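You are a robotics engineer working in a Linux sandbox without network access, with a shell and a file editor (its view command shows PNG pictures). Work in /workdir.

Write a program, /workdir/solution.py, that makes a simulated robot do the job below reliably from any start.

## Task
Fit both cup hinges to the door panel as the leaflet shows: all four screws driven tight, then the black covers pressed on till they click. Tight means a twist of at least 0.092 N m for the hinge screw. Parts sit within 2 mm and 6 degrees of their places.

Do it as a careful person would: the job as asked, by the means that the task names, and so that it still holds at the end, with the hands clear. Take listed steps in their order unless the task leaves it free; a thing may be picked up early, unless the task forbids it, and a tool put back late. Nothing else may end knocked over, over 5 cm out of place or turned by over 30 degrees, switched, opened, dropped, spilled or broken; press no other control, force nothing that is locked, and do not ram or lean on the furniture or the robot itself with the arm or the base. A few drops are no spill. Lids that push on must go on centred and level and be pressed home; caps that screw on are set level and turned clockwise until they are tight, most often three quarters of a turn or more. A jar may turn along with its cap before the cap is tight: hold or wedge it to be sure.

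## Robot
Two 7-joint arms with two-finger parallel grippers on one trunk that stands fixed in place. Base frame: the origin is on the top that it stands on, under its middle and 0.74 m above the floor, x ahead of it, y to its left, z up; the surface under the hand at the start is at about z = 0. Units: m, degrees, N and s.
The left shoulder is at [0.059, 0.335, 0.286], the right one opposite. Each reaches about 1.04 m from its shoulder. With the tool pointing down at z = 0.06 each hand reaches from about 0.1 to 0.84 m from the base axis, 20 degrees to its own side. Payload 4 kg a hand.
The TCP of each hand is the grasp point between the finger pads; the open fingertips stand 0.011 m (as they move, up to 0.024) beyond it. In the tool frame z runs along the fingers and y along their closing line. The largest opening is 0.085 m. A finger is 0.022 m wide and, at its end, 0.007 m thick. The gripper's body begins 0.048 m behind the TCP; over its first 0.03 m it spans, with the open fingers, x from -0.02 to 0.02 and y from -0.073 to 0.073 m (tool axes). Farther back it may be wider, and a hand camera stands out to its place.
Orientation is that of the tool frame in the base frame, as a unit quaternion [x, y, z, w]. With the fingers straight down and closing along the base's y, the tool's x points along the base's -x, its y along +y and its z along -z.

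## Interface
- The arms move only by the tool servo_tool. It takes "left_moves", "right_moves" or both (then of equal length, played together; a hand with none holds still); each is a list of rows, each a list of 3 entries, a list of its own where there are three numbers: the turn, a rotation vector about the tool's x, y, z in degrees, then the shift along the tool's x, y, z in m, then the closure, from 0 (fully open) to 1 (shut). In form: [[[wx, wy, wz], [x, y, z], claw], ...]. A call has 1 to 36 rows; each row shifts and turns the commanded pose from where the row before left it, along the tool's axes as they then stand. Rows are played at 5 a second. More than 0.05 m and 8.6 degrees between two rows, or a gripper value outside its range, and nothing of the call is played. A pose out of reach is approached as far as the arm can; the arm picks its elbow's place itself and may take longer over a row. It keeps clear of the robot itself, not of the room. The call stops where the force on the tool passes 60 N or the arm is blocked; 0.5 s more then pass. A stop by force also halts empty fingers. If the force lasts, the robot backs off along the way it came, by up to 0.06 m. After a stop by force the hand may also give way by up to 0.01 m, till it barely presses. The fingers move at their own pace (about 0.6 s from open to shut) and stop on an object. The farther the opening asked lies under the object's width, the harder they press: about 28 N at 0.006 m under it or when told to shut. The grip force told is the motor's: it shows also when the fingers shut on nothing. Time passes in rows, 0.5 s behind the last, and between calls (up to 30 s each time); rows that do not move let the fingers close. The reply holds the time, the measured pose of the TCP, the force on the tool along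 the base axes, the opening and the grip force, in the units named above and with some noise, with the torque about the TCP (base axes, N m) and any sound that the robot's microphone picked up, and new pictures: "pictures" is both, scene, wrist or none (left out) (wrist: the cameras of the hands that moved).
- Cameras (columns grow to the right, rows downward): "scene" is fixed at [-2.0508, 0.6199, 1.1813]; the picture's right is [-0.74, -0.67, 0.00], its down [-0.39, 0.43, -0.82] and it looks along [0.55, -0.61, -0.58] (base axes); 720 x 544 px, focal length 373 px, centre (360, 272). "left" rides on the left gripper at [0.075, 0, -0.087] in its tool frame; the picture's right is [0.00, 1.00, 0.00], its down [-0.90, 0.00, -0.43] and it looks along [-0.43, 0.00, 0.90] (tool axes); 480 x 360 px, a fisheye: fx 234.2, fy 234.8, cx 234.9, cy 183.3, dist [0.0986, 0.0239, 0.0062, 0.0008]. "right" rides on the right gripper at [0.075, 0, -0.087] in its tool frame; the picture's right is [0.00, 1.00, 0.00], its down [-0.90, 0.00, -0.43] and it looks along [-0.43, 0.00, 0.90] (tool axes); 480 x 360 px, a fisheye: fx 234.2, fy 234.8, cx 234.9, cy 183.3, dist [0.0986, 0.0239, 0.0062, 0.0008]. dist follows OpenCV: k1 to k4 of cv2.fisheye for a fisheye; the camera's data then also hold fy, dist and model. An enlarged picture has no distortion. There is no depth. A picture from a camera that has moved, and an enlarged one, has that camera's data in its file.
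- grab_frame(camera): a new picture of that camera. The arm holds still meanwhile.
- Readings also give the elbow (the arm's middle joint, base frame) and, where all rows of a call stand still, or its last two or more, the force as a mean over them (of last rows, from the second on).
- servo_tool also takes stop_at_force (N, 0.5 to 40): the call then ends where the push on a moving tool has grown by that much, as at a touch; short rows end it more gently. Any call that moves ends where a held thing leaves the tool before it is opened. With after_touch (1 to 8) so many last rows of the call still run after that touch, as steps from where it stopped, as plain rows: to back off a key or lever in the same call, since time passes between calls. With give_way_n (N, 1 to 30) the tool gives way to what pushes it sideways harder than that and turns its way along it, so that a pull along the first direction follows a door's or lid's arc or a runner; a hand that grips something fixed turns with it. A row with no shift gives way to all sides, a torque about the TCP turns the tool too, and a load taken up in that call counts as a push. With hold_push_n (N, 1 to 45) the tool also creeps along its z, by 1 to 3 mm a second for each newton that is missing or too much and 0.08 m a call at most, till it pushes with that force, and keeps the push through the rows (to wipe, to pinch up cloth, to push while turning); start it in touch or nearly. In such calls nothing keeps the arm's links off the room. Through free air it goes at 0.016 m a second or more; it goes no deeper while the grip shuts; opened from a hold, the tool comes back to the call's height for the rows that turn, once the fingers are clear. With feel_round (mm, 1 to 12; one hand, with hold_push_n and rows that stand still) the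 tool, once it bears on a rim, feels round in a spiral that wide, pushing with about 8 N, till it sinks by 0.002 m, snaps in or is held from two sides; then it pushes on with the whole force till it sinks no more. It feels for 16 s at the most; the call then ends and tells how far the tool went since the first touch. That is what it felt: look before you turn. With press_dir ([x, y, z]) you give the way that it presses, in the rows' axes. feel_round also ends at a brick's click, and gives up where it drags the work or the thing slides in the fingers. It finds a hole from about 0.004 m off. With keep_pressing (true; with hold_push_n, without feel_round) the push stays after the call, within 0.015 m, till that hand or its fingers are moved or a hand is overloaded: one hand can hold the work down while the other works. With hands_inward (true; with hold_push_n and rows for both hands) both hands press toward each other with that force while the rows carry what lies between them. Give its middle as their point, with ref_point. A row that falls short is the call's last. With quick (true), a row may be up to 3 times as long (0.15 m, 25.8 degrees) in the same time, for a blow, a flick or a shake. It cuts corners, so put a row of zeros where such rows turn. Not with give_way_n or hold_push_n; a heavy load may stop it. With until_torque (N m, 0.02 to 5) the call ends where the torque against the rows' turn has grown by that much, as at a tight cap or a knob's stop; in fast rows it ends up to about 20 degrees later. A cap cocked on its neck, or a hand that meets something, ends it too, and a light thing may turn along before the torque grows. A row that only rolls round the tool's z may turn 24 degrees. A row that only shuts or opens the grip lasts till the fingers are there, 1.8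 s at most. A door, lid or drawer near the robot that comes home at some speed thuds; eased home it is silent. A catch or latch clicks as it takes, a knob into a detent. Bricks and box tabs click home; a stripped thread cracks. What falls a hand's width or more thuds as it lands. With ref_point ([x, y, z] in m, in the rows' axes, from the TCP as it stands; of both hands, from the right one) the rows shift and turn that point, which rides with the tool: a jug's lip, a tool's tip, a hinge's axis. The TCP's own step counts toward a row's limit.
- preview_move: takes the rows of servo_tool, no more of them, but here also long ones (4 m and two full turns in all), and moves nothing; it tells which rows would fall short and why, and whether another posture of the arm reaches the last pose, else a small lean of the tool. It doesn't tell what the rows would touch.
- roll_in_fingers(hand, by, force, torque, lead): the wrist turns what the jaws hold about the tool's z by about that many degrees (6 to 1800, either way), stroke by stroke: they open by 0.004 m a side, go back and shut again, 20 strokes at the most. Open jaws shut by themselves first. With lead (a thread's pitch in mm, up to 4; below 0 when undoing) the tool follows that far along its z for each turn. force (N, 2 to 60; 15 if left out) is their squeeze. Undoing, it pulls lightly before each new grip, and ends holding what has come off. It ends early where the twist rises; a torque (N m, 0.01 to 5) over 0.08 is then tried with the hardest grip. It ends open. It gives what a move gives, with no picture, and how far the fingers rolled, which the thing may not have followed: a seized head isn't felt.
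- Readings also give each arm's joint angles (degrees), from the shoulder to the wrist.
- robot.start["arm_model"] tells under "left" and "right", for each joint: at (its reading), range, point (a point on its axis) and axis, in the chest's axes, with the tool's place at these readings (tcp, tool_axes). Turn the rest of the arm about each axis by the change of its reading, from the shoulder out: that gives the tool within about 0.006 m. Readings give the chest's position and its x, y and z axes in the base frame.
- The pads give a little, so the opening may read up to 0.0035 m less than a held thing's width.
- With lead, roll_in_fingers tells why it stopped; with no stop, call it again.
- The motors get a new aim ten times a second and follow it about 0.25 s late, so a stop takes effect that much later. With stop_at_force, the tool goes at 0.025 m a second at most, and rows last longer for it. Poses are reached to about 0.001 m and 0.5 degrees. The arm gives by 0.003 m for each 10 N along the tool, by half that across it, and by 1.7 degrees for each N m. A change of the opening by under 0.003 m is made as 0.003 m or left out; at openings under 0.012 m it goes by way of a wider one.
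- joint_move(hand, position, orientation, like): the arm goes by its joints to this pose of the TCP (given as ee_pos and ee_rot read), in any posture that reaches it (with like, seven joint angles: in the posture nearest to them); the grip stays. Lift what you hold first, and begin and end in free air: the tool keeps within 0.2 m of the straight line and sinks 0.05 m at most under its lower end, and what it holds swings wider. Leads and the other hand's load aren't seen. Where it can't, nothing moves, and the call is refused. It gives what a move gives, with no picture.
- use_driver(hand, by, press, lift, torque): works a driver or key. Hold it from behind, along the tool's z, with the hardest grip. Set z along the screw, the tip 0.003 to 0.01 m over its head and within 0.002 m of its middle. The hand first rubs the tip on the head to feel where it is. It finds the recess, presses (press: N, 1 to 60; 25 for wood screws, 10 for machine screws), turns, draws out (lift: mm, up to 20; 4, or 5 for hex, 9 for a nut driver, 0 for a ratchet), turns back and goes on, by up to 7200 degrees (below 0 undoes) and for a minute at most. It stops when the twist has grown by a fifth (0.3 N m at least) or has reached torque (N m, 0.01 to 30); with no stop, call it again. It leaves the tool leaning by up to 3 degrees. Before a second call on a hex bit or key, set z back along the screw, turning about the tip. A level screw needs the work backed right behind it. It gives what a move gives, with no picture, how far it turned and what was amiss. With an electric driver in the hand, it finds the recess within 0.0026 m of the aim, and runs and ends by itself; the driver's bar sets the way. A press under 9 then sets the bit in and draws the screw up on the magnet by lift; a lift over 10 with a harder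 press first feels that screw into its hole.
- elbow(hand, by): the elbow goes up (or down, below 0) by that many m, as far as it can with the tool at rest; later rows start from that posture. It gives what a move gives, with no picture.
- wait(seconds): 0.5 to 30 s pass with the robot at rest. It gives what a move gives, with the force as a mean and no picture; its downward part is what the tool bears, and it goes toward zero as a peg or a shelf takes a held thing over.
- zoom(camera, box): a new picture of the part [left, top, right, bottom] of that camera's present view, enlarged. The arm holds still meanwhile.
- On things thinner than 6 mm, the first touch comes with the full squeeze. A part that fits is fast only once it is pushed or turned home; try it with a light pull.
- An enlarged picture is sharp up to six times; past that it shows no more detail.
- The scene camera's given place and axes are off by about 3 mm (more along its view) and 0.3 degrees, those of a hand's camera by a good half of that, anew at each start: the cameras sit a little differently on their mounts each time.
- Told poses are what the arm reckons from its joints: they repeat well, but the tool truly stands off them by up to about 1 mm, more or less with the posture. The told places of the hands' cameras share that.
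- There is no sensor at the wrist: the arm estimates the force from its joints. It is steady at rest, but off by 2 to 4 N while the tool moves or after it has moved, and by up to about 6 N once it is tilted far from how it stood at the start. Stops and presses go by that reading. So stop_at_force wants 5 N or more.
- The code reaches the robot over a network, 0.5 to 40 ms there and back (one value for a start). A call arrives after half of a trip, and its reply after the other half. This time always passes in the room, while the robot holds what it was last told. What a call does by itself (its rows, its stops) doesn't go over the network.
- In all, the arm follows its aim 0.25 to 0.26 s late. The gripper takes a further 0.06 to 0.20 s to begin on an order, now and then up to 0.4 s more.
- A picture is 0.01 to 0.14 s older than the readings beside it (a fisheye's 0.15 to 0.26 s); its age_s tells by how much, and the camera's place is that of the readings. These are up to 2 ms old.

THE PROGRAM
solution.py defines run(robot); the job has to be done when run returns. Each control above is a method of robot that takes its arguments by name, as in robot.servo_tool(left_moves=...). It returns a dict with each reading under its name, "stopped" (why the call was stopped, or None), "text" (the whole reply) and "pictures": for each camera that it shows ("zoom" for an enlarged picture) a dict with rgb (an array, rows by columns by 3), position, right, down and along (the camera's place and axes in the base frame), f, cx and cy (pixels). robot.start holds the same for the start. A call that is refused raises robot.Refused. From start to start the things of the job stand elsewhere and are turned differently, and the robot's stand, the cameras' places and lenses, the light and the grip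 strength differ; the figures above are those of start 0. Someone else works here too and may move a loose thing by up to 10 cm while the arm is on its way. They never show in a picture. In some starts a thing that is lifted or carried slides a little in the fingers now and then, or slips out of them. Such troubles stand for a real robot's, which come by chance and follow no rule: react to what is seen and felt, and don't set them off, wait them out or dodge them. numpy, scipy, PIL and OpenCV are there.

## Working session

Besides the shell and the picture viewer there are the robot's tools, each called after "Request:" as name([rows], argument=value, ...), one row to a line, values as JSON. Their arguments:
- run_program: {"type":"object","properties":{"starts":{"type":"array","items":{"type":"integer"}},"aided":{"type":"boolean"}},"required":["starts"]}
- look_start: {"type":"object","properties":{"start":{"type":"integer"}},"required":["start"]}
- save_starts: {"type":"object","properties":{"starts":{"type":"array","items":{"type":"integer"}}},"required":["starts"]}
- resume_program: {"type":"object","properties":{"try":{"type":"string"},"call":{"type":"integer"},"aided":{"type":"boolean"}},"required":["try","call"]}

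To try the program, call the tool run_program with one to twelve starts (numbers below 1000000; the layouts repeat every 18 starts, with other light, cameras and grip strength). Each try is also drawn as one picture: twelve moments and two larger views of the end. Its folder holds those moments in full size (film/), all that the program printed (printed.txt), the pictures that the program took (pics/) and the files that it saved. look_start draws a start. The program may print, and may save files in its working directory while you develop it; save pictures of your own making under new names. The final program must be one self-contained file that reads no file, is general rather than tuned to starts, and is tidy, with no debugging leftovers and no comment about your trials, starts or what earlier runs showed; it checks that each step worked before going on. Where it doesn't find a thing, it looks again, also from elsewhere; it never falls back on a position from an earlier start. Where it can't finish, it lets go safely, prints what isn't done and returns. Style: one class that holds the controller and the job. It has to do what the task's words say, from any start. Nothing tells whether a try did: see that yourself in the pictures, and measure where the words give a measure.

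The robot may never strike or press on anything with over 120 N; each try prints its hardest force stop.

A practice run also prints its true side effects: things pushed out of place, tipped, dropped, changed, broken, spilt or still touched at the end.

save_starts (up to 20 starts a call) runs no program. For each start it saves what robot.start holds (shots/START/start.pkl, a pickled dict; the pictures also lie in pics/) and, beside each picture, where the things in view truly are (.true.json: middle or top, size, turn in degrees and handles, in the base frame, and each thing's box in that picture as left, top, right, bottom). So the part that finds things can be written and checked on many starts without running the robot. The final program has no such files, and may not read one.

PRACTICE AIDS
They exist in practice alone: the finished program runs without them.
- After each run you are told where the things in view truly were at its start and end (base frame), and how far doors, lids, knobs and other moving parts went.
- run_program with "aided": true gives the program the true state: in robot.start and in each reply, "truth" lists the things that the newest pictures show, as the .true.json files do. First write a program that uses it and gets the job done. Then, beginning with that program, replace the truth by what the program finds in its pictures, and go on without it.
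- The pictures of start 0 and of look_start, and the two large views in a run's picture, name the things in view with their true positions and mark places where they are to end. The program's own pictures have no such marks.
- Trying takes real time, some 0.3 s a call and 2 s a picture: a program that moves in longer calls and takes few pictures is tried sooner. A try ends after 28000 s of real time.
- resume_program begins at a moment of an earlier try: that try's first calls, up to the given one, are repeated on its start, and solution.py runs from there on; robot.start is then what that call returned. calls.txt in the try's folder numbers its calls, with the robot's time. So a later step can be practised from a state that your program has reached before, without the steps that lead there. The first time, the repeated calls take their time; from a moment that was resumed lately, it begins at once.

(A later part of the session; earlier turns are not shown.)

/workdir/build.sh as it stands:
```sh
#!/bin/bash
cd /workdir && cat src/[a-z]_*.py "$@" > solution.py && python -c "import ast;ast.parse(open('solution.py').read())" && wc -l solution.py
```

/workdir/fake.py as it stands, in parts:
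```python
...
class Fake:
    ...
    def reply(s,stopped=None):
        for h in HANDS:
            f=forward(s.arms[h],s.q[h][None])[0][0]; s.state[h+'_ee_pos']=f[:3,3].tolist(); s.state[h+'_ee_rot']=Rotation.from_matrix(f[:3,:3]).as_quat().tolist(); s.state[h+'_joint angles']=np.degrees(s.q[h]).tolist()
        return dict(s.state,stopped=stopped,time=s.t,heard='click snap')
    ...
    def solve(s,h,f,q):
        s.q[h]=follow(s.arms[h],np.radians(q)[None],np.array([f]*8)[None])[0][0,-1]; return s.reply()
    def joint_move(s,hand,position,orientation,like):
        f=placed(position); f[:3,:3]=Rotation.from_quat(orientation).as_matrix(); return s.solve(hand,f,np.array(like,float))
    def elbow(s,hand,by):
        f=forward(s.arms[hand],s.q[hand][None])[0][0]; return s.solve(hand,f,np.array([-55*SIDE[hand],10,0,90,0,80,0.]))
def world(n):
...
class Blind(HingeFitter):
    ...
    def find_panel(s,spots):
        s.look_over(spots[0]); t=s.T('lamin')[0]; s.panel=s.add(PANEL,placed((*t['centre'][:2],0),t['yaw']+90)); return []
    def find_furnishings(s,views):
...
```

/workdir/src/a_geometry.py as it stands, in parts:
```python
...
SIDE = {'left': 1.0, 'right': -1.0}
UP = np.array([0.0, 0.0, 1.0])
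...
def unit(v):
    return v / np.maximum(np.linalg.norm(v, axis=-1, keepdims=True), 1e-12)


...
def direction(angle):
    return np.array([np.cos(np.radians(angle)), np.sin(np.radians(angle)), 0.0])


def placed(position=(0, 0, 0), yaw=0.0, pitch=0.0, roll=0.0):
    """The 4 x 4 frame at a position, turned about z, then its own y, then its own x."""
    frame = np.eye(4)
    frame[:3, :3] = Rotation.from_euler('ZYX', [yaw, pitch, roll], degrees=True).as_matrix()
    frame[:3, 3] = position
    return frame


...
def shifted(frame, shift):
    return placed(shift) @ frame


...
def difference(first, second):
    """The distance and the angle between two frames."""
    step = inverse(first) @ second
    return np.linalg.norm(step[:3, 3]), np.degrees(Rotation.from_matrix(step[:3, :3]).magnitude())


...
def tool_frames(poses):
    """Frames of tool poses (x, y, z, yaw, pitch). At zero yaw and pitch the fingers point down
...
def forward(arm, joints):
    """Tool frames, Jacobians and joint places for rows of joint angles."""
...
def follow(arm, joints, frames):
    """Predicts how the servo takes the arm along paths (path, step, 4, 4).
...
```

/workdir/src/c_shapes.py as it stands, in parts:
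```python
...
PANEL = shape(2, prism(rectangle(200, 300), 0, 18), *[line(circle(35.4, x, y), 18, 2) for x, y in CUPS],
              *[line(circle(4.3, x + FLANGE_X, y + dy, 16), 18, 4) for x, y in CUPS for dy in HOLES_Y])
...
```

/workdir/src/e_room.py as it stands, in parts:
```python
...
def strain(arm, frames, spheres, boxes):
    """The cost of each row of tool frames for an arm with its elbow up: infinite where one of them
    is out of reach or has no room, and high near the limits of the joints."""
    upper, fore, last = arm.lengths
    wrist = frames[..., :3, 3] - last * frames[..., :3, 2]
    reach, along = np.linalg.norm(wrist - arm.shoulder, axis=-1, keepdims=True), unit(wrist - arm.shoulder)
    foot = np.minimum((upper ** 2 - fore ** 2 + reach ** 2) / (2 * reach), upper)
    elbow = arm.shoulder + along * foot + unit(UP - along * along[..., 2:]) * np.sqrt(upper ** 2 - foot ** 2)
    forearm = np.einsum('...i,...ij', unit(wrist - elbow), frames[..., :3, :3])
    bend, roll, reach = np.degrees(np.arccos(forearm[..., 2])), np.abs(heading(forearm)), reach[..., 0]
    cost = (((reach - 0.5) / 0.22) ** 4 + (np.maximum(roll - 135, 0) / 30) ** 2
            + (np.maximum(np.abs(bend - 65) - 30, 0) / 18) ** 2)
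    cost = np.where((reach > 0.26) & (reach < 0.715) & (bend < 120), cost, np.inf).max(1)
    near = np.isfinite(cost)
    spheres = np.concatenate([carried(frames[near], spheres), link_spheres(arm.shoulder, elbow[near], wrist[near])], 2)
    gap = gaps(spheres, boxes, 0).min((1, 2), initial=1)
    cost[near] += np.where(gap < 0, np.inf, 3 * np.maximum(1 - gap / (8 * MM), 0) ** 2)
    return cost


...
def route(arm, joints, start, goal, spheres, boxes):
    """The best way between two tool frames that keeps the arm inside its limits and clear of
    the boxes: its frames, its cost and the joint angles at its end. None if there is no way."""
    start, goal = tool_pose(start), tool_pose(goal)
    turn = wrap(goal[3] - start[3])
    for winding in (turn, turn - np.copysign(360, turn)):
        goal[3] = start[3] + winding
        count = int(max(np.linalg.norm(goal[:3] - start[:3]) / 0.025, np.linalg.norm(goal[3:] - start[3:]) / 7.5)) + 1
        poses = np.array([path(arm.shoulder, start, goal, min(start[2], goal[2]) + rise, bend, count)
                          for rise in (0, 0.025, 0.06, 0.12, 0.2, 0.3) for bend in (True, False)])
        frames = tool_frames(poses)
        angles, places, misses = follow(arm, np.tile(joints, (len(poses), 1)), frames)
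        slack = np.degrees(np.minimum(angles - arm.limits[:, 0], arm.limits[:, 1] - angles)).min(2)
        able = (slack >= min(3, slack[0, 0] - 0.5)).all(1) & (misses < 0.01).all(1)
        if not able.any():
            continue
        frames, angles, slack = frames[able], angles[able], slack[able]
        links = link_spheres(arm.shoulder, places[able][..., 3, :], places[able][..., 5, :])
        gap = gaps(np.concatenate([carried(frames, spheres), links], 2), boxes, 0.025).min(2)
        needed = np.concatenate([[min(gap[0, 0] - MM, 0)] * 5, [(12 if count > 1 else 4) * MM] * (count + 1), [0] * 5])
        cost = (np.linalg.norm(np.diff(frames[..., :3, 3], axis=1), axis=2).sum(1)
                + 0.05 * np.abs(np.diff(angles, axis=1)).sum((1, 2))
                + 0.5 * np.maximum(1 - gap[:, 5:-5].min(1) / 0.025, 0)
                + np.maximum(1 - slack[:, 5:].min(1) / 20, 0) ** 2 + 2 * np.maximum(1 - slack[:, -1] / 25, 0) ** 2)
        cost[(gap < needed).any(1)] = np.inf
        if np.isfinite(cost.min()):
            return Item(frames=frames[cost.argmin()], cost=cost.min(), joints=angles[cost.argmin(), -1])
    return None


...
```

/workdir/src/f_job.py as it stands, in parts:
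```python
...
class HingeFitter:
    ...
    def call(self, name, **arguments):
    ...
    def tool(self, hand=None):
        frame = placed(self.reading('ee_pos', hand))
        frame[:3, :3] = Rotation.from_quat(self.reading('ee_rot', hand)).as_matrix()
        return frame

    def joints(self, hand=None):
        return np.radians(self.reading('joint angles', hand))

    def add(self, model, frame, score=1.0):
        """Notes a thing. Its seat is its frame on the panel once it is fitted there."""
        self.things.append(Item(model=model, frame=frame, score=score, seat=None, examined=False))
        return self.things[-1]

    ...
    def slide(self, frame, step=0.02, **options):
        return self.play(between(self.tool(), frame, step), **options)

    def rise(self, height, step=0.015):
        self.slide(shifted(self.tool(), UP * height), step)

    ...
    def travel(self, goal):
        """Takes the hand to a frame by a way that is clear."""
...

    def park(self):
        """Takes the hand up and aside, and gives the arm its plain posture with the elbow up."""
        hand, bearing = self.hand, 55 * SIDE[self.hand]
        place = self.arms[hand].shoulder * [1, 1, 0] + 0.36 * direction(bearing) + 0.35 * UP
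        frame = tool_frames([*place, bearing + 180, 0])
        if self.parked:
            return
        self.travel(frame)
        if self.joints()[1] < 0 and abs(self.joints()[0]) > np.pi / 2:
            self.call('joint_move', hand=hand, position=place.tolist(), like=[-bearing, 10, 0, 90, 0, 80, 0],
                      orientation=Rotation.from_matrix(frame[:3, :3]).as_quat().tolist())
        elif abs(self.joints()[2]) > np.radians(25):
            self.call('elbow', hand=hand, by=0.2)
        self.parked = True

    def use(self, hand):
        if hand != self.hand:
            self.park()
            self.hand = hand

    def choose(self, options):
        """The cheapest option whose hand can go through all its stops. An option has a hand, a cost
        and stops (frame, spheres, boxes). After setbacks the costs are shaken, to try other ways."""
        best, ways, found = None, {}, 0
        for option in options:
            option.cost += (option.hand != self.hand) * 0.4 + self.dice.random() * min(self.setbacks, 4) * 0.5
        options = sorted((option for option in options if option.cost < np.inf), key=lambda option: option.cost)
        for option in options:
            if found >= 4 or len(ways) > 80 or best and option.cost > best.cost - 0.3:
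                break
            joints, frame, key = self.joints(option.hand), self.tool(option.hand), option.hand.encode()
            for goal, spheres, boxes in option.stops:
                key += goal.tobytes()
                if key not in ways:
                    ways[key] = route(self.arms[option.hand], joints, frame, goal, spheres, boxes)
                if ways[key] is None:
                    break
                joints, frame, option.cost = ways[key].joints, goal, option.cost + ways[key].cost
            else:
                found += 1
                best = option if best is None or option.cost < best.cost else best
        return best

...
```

```bash
cd /workdir && python - <<'E'
s=open('fake.py').read()
s=s.replace("s.panel=s.add(PANEL","s.panel=s.panel or s.add(PANEL")
s=s.replace("""        f=forward(s.arms[hand],s.q[hand][None])[0][0]; return s.solve(hand,f,np.array([-55*SIDE[hand],10,0,90,0,80,0.]))""",
"""        a=s.arms[hand]; q=s.q[hand]; f=forward(a,q[None])[0][0]
        for _ in range(150):
            _,J,pl=forward(a,q[None]); n=np.linalg.svd(J[0])[2][-1]*.03
            c=max((q+n,q-n),key=lambda x:forward(a,x[None])[2][0,3,2])
            c=follow(a,c[None],f[None,None])[0][0,-1]
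            if forward(a,c[None])[2][0,3,2]<=pl[0,3,2] or np.minimum(c-a.limits[:,0],a.limits[:,1]-c).min()<.05: break
            q=c
        if V: print('   elbow',np.degrees(s.q[hand]).round(),np.degrees(q).round())
        s.q[hand]=q; return s.reply()""")
s=s.replace("""        f=placed(position);""","""        print('   joint_move',hand,np.degrees(s.q[hand]).round(),np.round(s.state[hand+'_ee_pos'],2)); f=placed(position);""")
open('fake.py','w').write(s)
s=open('src/e_room.py').read()
s=s.replace("(np.maximum(np.abs(bend - 65) - 30, 0) / 18) ** 2","(np.maximum(np.abs(bend - 62) - 35, 0) / 18) ** 2")
s=s.replace("+ 2 * np.maximum(1 - slack[:, -1] / 25, 0) ** 2)","+ 2 * np.maximum(1 - slack[:, -1] / 25, 0) ** 2\n                + (angles[:, -1, 2] / 1.5) ** 4)")
open('src/e_room.py','w').write(s)
s=open('src/f_job.py').read()
a=s.index("    def park(self):"); b=s.index("    def use(self")
s=s[:a]+'''    def raise_elbow(self):
        """Undoes the sideways drift of the elbow that long moves leave behind."""
        shoulder_bend, swivel = np.degrees(self.joints()[1:3])
        if 30 < abs(swivel) and (shoulder_bend > 0 or abs(swivel) < 60):
            self.call('elbow', hand=self.hand, by=0.2)

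    def park(self):
        """Takes the hand up and aside, and leaves the arm in its plain posture."""
        if self.parked:
            return
        shoulder, bearing = self.arms[self.hand].shoulder * [1, 1, 0], 55 * SIDE[self.hand]
        frame = tool_frames([*shoulder + 0.36 * direction(bearing) + 0.35 * UP, bearing + 180, 0])
        try:
            self.travel(frame)
            self.raise_elbow()
        except Trouble:
            self.rise(0.36 - self.tool()[2, 3], 0.03)
            outward = (self.tool()[:3, 3] - shoulder) * [1, 1, 0]
            self.slide(shifted(self.tool(), 0.3 * unit(outward) - outward), 0.03)
        if difference(self.tool(), frame)[1] > 5 or np.abs(self.joints()[[2, 4]]).max() > 0.6:
            self.call('joint_move', hand=self.hand, position=frame[:3, 3].tolist(), like=[-bearing, 10, 0, 90, 0, 80, 0],
                      orientation=Rotation.from_matrix(frame[:3, :3]).as_quat().tolist())
        self.parked = True

'''+s[b:]
s=s.replace('''        best, ways, found = None, {}, 0
''','''        best, ways, found = None, {}, 0
        self.raise_elbow()
''')
open('src/f_job.py','w').write(s)
E
./build.sh dev/log.py;  timeout 500 python fake.py 0 2>&1 | tail -40
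```

```text
1519 solution.py
layout 0
   elbow [-84.   9. -33.  90.   5.  82.  -4.] [-49.   7.   8.  92.  -1.  82.   2.]
   look l [ 0.36  0.21  0.31 90.    8.  ]
   elbow [-21.   2. -36. 104.  -7.  72.  77.] [ 73.  -1.  59. 106.  -7.  72.  79.]
   look l [  0.36   0.29   0.31 -90.     8.  ]
   elbow [  51.   -1.   37.  106.    8.   76. -107.] [  58.   -1.   43.  107.    9.   76. -107.]
   look l [  0.42   0.16   0.31 -90.     8.  ]
   elbow [  59.   17.   40.   89.   -3.   81. -110.] [  33.   15.    4.   88.    6.   81. -120.]
   look l [ 0.18  0.23  0.31 -0.    8.  ]
   look l [ 0.18 -0.09  0.31  0.    8.  ]
   look l [ 0.42 -0.03  0.31 90.    8.  ]
   look l [ 0.33 -0.16  0.29 90.   20.  ]
  take hinge [ 303. -138.] l pose [-26.   0.] -> [90.  0.] cost 1.5  2s
   elbow [ 62.  33.  30. 103. -21.  50.  68.] [ 44.  31.   3. 102.  -2.  47.  50.]
  take hinge [408. -87.] l pose [94.  0.] -> [90.  0.] cost 1.5  3s
   elbow [-16.   8.  46.  92.  -6.  82.   8.] [-49.   7.   7.  91.  -1.  82.   2.]
   elbow [ 48.  53. -41.  97.  21.  54. 116.] [ 73.  45.   2.  98. -18.  53. 151.]
  take screw [79. 67.] l pose [103.  -0.] -> [-120.   -0.] cost 7.4 RELAY 7s
   elbow [-4. 10. 62. 93. -9. 83. 12.] [-49.   7.   8.  92.  -1.  82.   2.]
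   elbow [ 61.  29. -32. 138.  44.  22. -55.] [ 88.  25.   3. 139.  -4.  16.  -5.]
   elbow [ 97.  39.  35. 118.  -2.  32. -97.] [  75.   35.    2.  117.   31.   36. -130.]
  take screw [295.  25.] l pose [-120.   62.] -> [ 30. -17.] cost 3.0  9s
   elbow [ 39.  47. -31.  96.  43.  61.  29.] [59. 42.  2. 97. 18. 50. 50.]
  take screw [ 193. -195.] l pose [51.  0.] -> [150.   0.] cost 1.5 RELAY 12s
  take screw [250.  25.] r pose [-30.  62.] -> [  0. -17.] cost 3.0  13s
  take screw [107. -22.] r pose [-134.  -35.] -> [-30. -35.] cost 3.8 RELAY 17s
   elbow [ 25.  50. -36.  96.  14.  54. 117.] [ 48.  43.   2.  97. -19.  55. 146.]
  take screw [250.  25.] r pose [-30.  62.] -> [  0. -17.] cost 1.5  18s
  take screw [91. 38.] r pose [174. -20.] -> [-120.  -20.] cost 5.2 RELAY 22s
   elbow [ 93.  39.  34. 118. -54.  51. -26.] [ 71.  36.   2. 117. -35.  38. -45.]
   elbow [ 29.  42. -32. 112.   7.  23.  61.] [ 52.  37.   2. 113. -43.  30. 107.]
  take screw [250. 115.] r pose [-30.  54.] -> [  0. -25.] cost 1.4  23s
  take driver [380. 333.] l pose [-180.    0.] -> [30.  0.] cost 1.6  24s
   elbow [  6.  15.  81.  93. -15.  85.  20.] [-49.   7.   8.  92.  -1.  82.   2.]
   elbow [ 17.  28. -44.  89.  20.  71.  85.] [ 48.  22.   3.  90.  -1.  68. 105.]
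  take cover [  98. -130.] l pose [86.  0.] -> [0. 0.] cost 4.2  25s
   elbow [ 15.  39. -44. 104.  35.  51. 105.] [ 45.  31.   3. 106.  -2.  43. 138.]
  take cover [ 490. -203.] r pose [-124.    0.] -> [0. 0.] cost 5.0  26s
   elbow [-6. 10. 60. 92. -9. 83. 12.] [-50.   7.   7.  91.  -1.  82.   2.]
    sim 506 cpu 27
```

```bash
cd /workdir && ls && wc -l src/*.py dev/*.py
```

```text
build.sh
dev
dump.py
fake.py
geo.py
kin.py
kin_data.pkl
lay.py
lib.py
mont.py
pics
runs
shots
show.py
solution.py
src
start0
t1.py
t2.py
t3.py
t4.py
t5.py
t6.py
t7.py
t8.py
t9.py
t_kin.py
vw.py
   160 src/a_geometry.py
    26 src/b_camera.py
   149 src/c_shapes.py
   217 src/d_match.py
   160 src/e_room.py
   735 src/f_job.py
   117 dev/base.py
    23 dev/e1.py
    18 dev/e10.py
    41 dev/e2.py
    27 dev/e3.py
    25 dev/e4.py
    43 dev/e5.py
    32 dev/e6.py
    40 dev/e7.py
    27 dev/e8.py
    43 dev/e9.py
    72 dev/log.py
    70 dev/s1.py
    79 dev/s2.py
    26 dev/x1.py
  2130 total
```

```bash
cd /workdir && cat src/a_geometry.py src/b_camera.py src/c_shapes.py
```

```text
"""Fits two cup hinges, four screws and two covers to a door panel."""
from functools import lru_cache
from itertools import product
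from types import SimpleNamespace

import cv2
import numpy as np
from scipy import ndimage, optimize, spatial
from scipy.spatial.transform import Rotation

HANDS = ('left', 'right')
SIDE = {'left': 1.0, 'right': -1.0}
UP = np.array([0.0, 0.0, 1.0])
MM = 0.001


class Item(SimpleNamespace):
    """A plain record that equals only itself."""
    __eq__, __ne__, __hash__ = object.__eq__, object.__ne__, object.__hash__


class Trouble(Exception):
    """A step went wrong; it may be tried again."""


# ---------------------------------------------------------------- geometry

def unit(v):
    return v / np.maximum(np.linalg.norm(v, axis=-1, keepdims=True), 1e-12)


def wrap(angle):
    return (angle + 180.0) % 360.0 - 180.0


def heading(v):
    return np.degrees(np.arctan2(v[..., 1], v[..., 0]))


def direction(angle):
    return np.array([np.cos(np.radians(angle)), np.sin(np.radians(angle)), 0.0])


def placed(position=(0, 0, 0), yaw=0.0, pitch=0.0, roll=0.0):
    """The 4 x 4 frame at a position, turned about z, then its own y, then its own x."""
    frame = np.eye(4)
    frame[:3, :3] = Rotation.from_euler('ZYX', [yaw, pitch, roll], degrees=True).as_matrix()
    frame[:3, 3] = position
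    return frame


def inverse(frame):
    return np.linalg.inv(frame)


def apply(frame, points):
    return np.asarray(points) @ frame[:3, :3].T + frame[:3, 3]


def shifted(frame, shift):
    return placed(shift) @ frame


def turned(frame, yaw):
    """The frame turned about the upright line through its origin."""
    return placed(frame[:3, 3], yaw) @ shifted(frame, -frame[:3, 3])


def difference(first, second):
    """The distance and the angle between two frames."""
    step = inverse(first) @ second
    return np.linalg.norm(step[:3, 3]), np.degrees(Rotation.from_matrix(step[:3, :3]).magnitude())


def between(first, second, step, turn=7.5):
    """Frames in even steps from after the first up to the second."""
    distance, angle = difference(first, second)
    twist = Rotation.from_matrix(second[:3, :3] @ first[:3, :3].T).as_rotvec()
    parts = np.linspace(0, 1, int(max(distance / step, angle / turn)) + 2)[1:, None]
    frames = first + parts[..., None] * (second - first)
    frames[:, :3, :3] = Rotation.from_rotvec(parts * twist).as_matrix() @ first[:3, :3]
    return list(frames)


def tilt(frame):
    return np.degrees(np.arccos(np.clip(frame[2, 2], -1, 1)))


def tool_frames(poses):
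    """Frames of tool poses (x, y, z, yaw, pitch). At zero yaw and pitch the fingers point down
    and close along y, and the camera is on the -x side; a positive pitch lifts the camera."""
    poses = np.asarray(poses, float)
    yaw, pitch = np.radians(poses[..., 3]), np.radians(poses[..., 4])
    cy, sy, cp, sp = np.cos(yaw), np.sin(yaw), np.cos(pitch), np.sin(pitch)
    frames = np.zeros(poses.shape[:-1] + (4, 4))
    frames[..., :3, 0] = np.stack([-cy * cp, -sy * cp, sp], -1)
    frames[..., :3, 1] = np.stack([-sy, cy, 0 * cy], -1)
    frames[..., :3, 2] = np.stack([-cy * sp, -sy * sp, -cp], -1)
    frames[..., :3, 3] = poses[..., :3]
    frames[..., 3, 3] = 1
    return frames


def tool_pose(frame):
    """The pose (x, y, z, yaw, pitch) nearest to a tool frame."""
    yaw = heading(frame[:3, 1]) - 90
    pitch = np.degrees(np.arctan2(frame[2, 0], -frame[2, 2]))
    return np.array([*frame[:3, 3], wrap(yaw), pitch])


# ---------------------------------------------------------------- arm model

def arm_model(start, hand):
    told, chest = start['arm_model'][hand], np.array(start['chest position'])
    axes = np.array(start['chest axes'])
    tool = np.eye(4)
    tool[:3, :3] = (np.array(told['tool_axes']) @ axes).T
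    tool[:3, 3] = np.array(told['tcp']) @ axes + chest
    points = np.array(told['point']) @ axes + chest
    lengths = np.linalg.norm(np.diff([*points[1::2], tool[:3, 3]], axis=0), axis=1)
    return Item(at=np.radians(told['at']), limits=np.radians(told['range']), points=points, tool=tool,
                axes=unit(np.array(told['axis']) @ axes), shoulder=points[1], lengths=lengths)


def forward(arm, joints):
    """Tool frames, Jacobians and joint places for rows of joint angles."""
    turn, shift = np.tile(np.eye(3), (len(joints), 1, 1)), np.zeros((len(joints), 3))
    places, axes = [], []
    for point, axis, angle in zip(arm.points, arm.axes, (joints - arm.at).T):
        places.append(turn @ point + shift)
        axes.append(turn @ axis)
        cross = np.cross(np.eye(3), axis)
        angle = angle[:, None, None]
        turn = turn @ (np.eye(3) + np.sin(angle) * cross + (1 - np.cos(angle)) * (cross @ cross))
        shift = places[-1] - turn @ point
    frames = np.tile(np.eye(4), (len(joints), 1, 1))
    frames[:, :3, :3] = turn @ arm.tool[:3, :3]
    frames[:, :3, 3] = turn @ arm.tool[:3, 3] + shift
    places, axes = np.stack(places, 1), np.stack(axes, 1)
    sweep = np.cross(axes, frames[:, None, :3, 3] - places)
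    return frames, np.concatenate([sweep, axes], 2).transpose(0, 2, 1), places


def follow(arm, joints, frames):
    """Predicts how the servo takes the arm along paths (path, step, 4, 4).
    Gives the joint angles, the joint places and the miss at every step."""
    angles, places, misses = [], [], []
    for aim in frames.transpose(1, 0, 2, 3):
        for _ in range(2):
            now, jacobian, place = forward(arm, joints)
            twist = 0.5 * np.cross(now[:, :3, :3], aim[:, :3, :3], axis=1).sum(2)
            error = np.concatenate([aim[:, :3, 3] - now[:, :3, 3], twist], 1)
            square = jacobian @ jacobian.transpose(0, 2, 1) + 1e-4 * np.eye(6)
            step = jacobian.transpose(0, 2, 1) @ np.linalg.solve(square, error[..., None])
            joints = joints + np.clip(step[..., 0], -0.5, 0.5)
        angles.append(joints)
        places.append(place)
        misses.append(np.linalg.norm(error[:, :3], axis=1))
    return np.stack(angles, 1), np.stack(places, 1), np.stack(misses, 1)


# ---------------------------------------------------------------- pictures

def lens_pixels(lens, slopes):
    """Pixels at which a camera shows the directions (x / z, y / z)."""
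    if lens.dist is not None:
        radius = np.maximum(np.linalg.norm(slopes, axis=-1, keepdims=True), 1e-9)
        angle = np.arctan(radius)
        slopes = slopes * angle * np.polyval([*lens.dist[::-1], 1], angle ** 2) / radius
    return slopes * lens.focus + lens.centre


def project(view, points):
    local = (points - view.frame[:3, 3]) @ view.frame[:3, :3]
    return lens_pixels(view, local[..., :2] / np.maximum(local[..., 2:], 1e-4))


def as_view(picture, offset=np.zeros(3)):
    """A picture with its camera; the offset, in the camera's axes, corrects its told place."""
    frame = np.eye(4)
    frame[:3, :3] = np.array([picture['right'], picture['down'], picture['along']]).T
    frame[:3, 3] = np.array(picture['position']) + frame[:3, :3] @ offset
    return Item(rgb=np.ascontiguousarray(picture['rgb'], np.uint8), frame=frame,
                focus=np.array([picture['f'], picture.get('fy', picture['f'])]),
                centre=np.array([picture['cx'], picture['cy']]), dist=picture.get('dist'), fields={})


# ---------------------------------------------------------------- shapes (sizes in mm)

def rectangle(length, width, x=0.0, y=0.0):
    return np.array([[-1, -1], [1, -1], [1, 1], [-1, 1]]) * [length / 2, width / 2] + [x, y]


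def circle(diameter, x=0.0, y=0.0, corners=32):
    angles = np.arange(corners) * 2 * np.pi / corners
    return np.stack([np.cos(angles), np.sin(angles)], 1) * diameter / 2 + [x, y]


def bevelled(length, width, bevel, x=0.0):
    return np.vstack([rectangle(length, width - 2 * bevel, x), rectangle(length - 2 * bevel, width, x)])


def at_height(outline, z):
    return np.column_stack([outline, np.full(len(outline), z)]) * MM


def solid(*layers):
    """The convex body round layers (outline, z): its faces, and its edges with their two normals."""
    corners = np.vstack([at_height(*layer) for layer in layers])
    hull = spatial.ConvexHull(corners)
    normals = hull.equations[:, :3]
    edges = [(*corners[np.delete(face, k)], normals[i], normals[j], normals[i] @ normals[j] < 0.8)
             for i, face in enumerate(hull.simplices) for k, j in enumerate(hull.neighbors[i])
             if j > i and normals[i] @ normals[j] < 0.9999]
    return Item(faces=np.unique(hull.equations.round(7), axis=0), edges=edges, weight=1.0,
                box=(corners.min(0), corners.max(0)))


def prism(outline, bottom, top):
    return solid((outline, bottom), (outline, top))


def loop(corners, normal=UP, weight=1.0):
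    """A closed line, seen from the side that the normal points to."""
    edges = [(a, b, normal, normal, True) for a, b in zip(corners, np.roll(corners, 1, 0))]
    return Item(faces=None, edges=edges, weight=weight)


def line(outline, z, weight=1.0):
    """A closed line on an upward face, such as the rim of a hole."""
    return loop(at_height(outline, z), UP, weight)


def sheet(width, foot, top, normal=UP):
    """The rim of a standing rectangle whose lower and upper edges run along y at (x, z)."""
    return loop(np.array([[x, side * width / 2, z] for (x, z), side in
                          ((foot, -1), (foot, 1), (top, 1), (top, -1))]) * MM, normal)


def thread(diameter, bottom, top, pitch, weight):
    """The ridges of a thread, as far as they face the eye."""
    turns = np.arange(0, (top - bottom) / pitch, 1 / 12)
    normals = np.array([direction(360 * turn) for turn in turns])
    corners = (normals * diameter / 2 + UP * (bottom + pitch * turns[:, None])) * MM
    edges = [(a, b, n, m, True) for a, b, n, m in zip(corners, corners[1:], normals, normals[1:])]
    return Item(faces=None, edges=edges, weight=weight)


def facets(diameter, bottom, top, weight):
    """Lines up a round wall, for the edges between its flats."""
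    normals = [direction(angle) for angle in range(0, 360, 20)]
    edges = [(*[(n * diameter / 2 + UP * z) * MM for z in (bottom, top)], n, n, True) for n in normals]
    return Item(faces=None, edges=edges, weight=weight)


def shape(spacing, *pieces, boxes=None, **traits):
    """A model: points along all edges of the pieces to match, and boxes to keep clear of."""
    samples, solids = [], [piece for piece in pieces if piece.faces is not None]
    for piece in pieces:
        for a, b, first, second, sharp in piece.edges:
            count = int(np.ceil(np.linalg.norm(b - a) / (spacing * MM)))
            samples += [(a + (b - a) * (k + 0.5) / count, (b - a) / count, first, second, sharp,
                         piece.weight) for k in range(count)]
    points, steps, first, second, sharp, weights = map(np.array, zip(*samples))
    return Item(points=points, steps=steps, normals=(first, second), sharp=sharp, weights=weights,
                bodies=[piece.faces for piece in solids], middle=(points.min(0) + points.max(0)) / 2,
                boxes=extents(*boxes) if boxes else [piece.box for piece in solids], **traits)


def extents(*ranges):
    """Boxes, as their low and high corners, from their ranges in x, y and z."""
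    return [np.reshape(numbers, (3, 2)).T * MM for numbers in ranges]


def pad_end(opening):
    """How far the fingertips stand beyond the TCP; they swing on links."""
    return np.sqrt((57.49 * MM) ** 2 - (opening / 2 - 5.5 * MM) ** 2) - 33 * MM


@lru_cache(None)
def fingers(millimetres):
    """The model of both finger pads, in the tool's frame, at an opening."""
    end, angles = pad_end(millimetres * MM) / MM, np.radians(np.linspace(0, 90, 5))
    profile = [(side * (6.5 + 4.5 * np.cos(angle)), end - 4.5 + 4.5 * np.sin(angle))
               for side in (-1, 1) for angle in angles] + [(-11, end - 37.5), (11, end - 37.5)]
    return shape(1, *[solid(*[([(x, side * (millimetres / 2 + y)) for y in layer], z) for x, z in profile])
                      for side in (-1, 1) for layer in ((0.15, 1.75), (1.75, 6.85))])


PANEL_TOP, CUP_FLOOR, SCREW_LENGTH = 18 * MM, 6.5 * MM, 14.4 * MM
CUPS = [(77.5, -85.0), (77.5, 85.0)]
FLANGE_X, HOLES_Y, POST_X = -9.5, (-22.5, 22.5), 10.0
LYING = placed((0, 0, 4.4 * MM), pitch=79)

PANEL = shape(2, prism(rectangle(200, 300), 0, 18), *[line(circle(35.4, x, y), 18, 2) for x, y in CUPS],
              *[line(circle(4.3, x + FLANGE_X, y + dy, 16), 18, 4) for x, y in CUPS for dy in HOLES_Y])

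FOOT = [prism(circle(34.9), 0, 11.5), prism(rectangle(17, 59.8, FLANGE_X), 11.5, 13.1),
        *[line(circle(5.7, FLANGE_X, y, 16), 13.1, 3) for y in HOLES_Y]]
POST = bevelled(12.7, 16.9, 0.75, POST_X)
HINGE = shape(1, *FOOT, solid((POST, 20), (POST, 74.3), (rectangle(11.2, 15.4, POST_X), 75)),
              name='hinge', coarse=shape(1, *FOOT), level=13 * MM, grain=0.7 * MM, turns=range(0, 360, 6),
              size=0.055, sure=0.3, rest=np.eye(4))
COVER = shape(1, solid((rectangle(23, 66), 0), (rectangle(23, 66), 8.5), (rectangle(20, 63), 10)),
              name='cover', level=8 * MM, grain=0.7 * MM, turns=range(-90, 90, 5), size=0.05, sure=0.3,
              rest=np.eye(4))
SCREW = shape(0.4, solid((circle(8.9), -2.1), (circle(8.9), 1.0), (circle(7.3), 2.1)),
              solid((circle(4.8), -2.1), (circle(4.8), -13.3), (circle(3.6), -14.4)), line(circle(5.8), 2.1),
              thread(5.0, -13.3, -3.1, 0.5, 0.35), facets(8.95, -2.1, 1.0, 0.5),
              name='screw', level=0, grain=0.15 * MM, turns=range(0, 360, 10), size=0.026, sure=0.17, rest=LYING)

CROSS = np.array([[x * a - y * b, x * b + y * a] for a, b in ((1, 0), (0, 1), (-1, 0), (0, -1))
                  for x, y in ((6, -1.1), (6, 1.1), (1.1, 1.1))])
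DRIVER = shape(1.5, solid((bevelled(38, 38, 2), 86), (bevelled(42, 42, 2.5), 88.5),
                          (bevelled(42, 42, 2.5), 217.5), (bevelled(37, 37, 2), 220)), line(CROSS, 220, 3),
               *[sheet(28, (21 * side, 96), (21 * side, 186), np.array([side, 0, 0])) for side in (-1, 1)],
               solid((circle(1), 0), (circle(5), 6), (circle(5), 16)), prism(circle(6.2), 16, 86),
               name='driver', level=0.22, grain=0.6 * MM, turns=range(-45, 46, 5), size=0.07, sure=0.15,
               rest=placed((0, 0, 6 * MM)))
BLOCK = shape(2, prism(rectangle(105, 70), 0, 70), line(circle(11), 70, 3),
              level=0.07, grain=MM, turns=range(-45, 46, 5), size=0.085, sure=0.2)

SCREW_BLOCK = shape(4, line(rectangle(40, 136), 16), *[line(circle(5, 0, y, 6), 16) for y in (-48, -16, 16, 48)],
                    boxes=[(-21, 21, -69, 69, 0, 16)])
LEAFLET = shape(12, sheet(420, (0, 0), (0, 327)), boxes=[(-2, 200, -213, 213, 0, 329)])
RACK = shape(8, sheet(193, (90, 13), (84, 155)),
             *[line(rectangle(5, length, 54 - 36 * k), 52) for k, length in enumerate((188, 188, 117, 117, 117))],
             boxes=[(-110, 110, -63, 63, 0, 53), (12, 60, -98, 98, 0, 53), (80, 95, -101, 101, 0, 157)])
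WALL = Item(boxes=extents((0, 500, -2000, 2000, 0, 1500)))
UNSEEN = Item(boxes=extents((-500, 1500, -2000, 0, 0, 268)))
STAND = Item(boxes=extents(
    (-1000, 1500, -2000, 2000, -100, 0), (-120, 74, -30, 30, 82, 102), (-42, 42, -33, 33, 0, 82),
    (-16, 16, -16, 16, 0, 900),
    *[(x - a, x + a, y - b, y + b, 0, top) for x, y, top in ((0, 0, 50), (60, 330, 340), (60, -330, 340))
      for a, b in ((51, 20), (20, 51), (38, 38))]))
```

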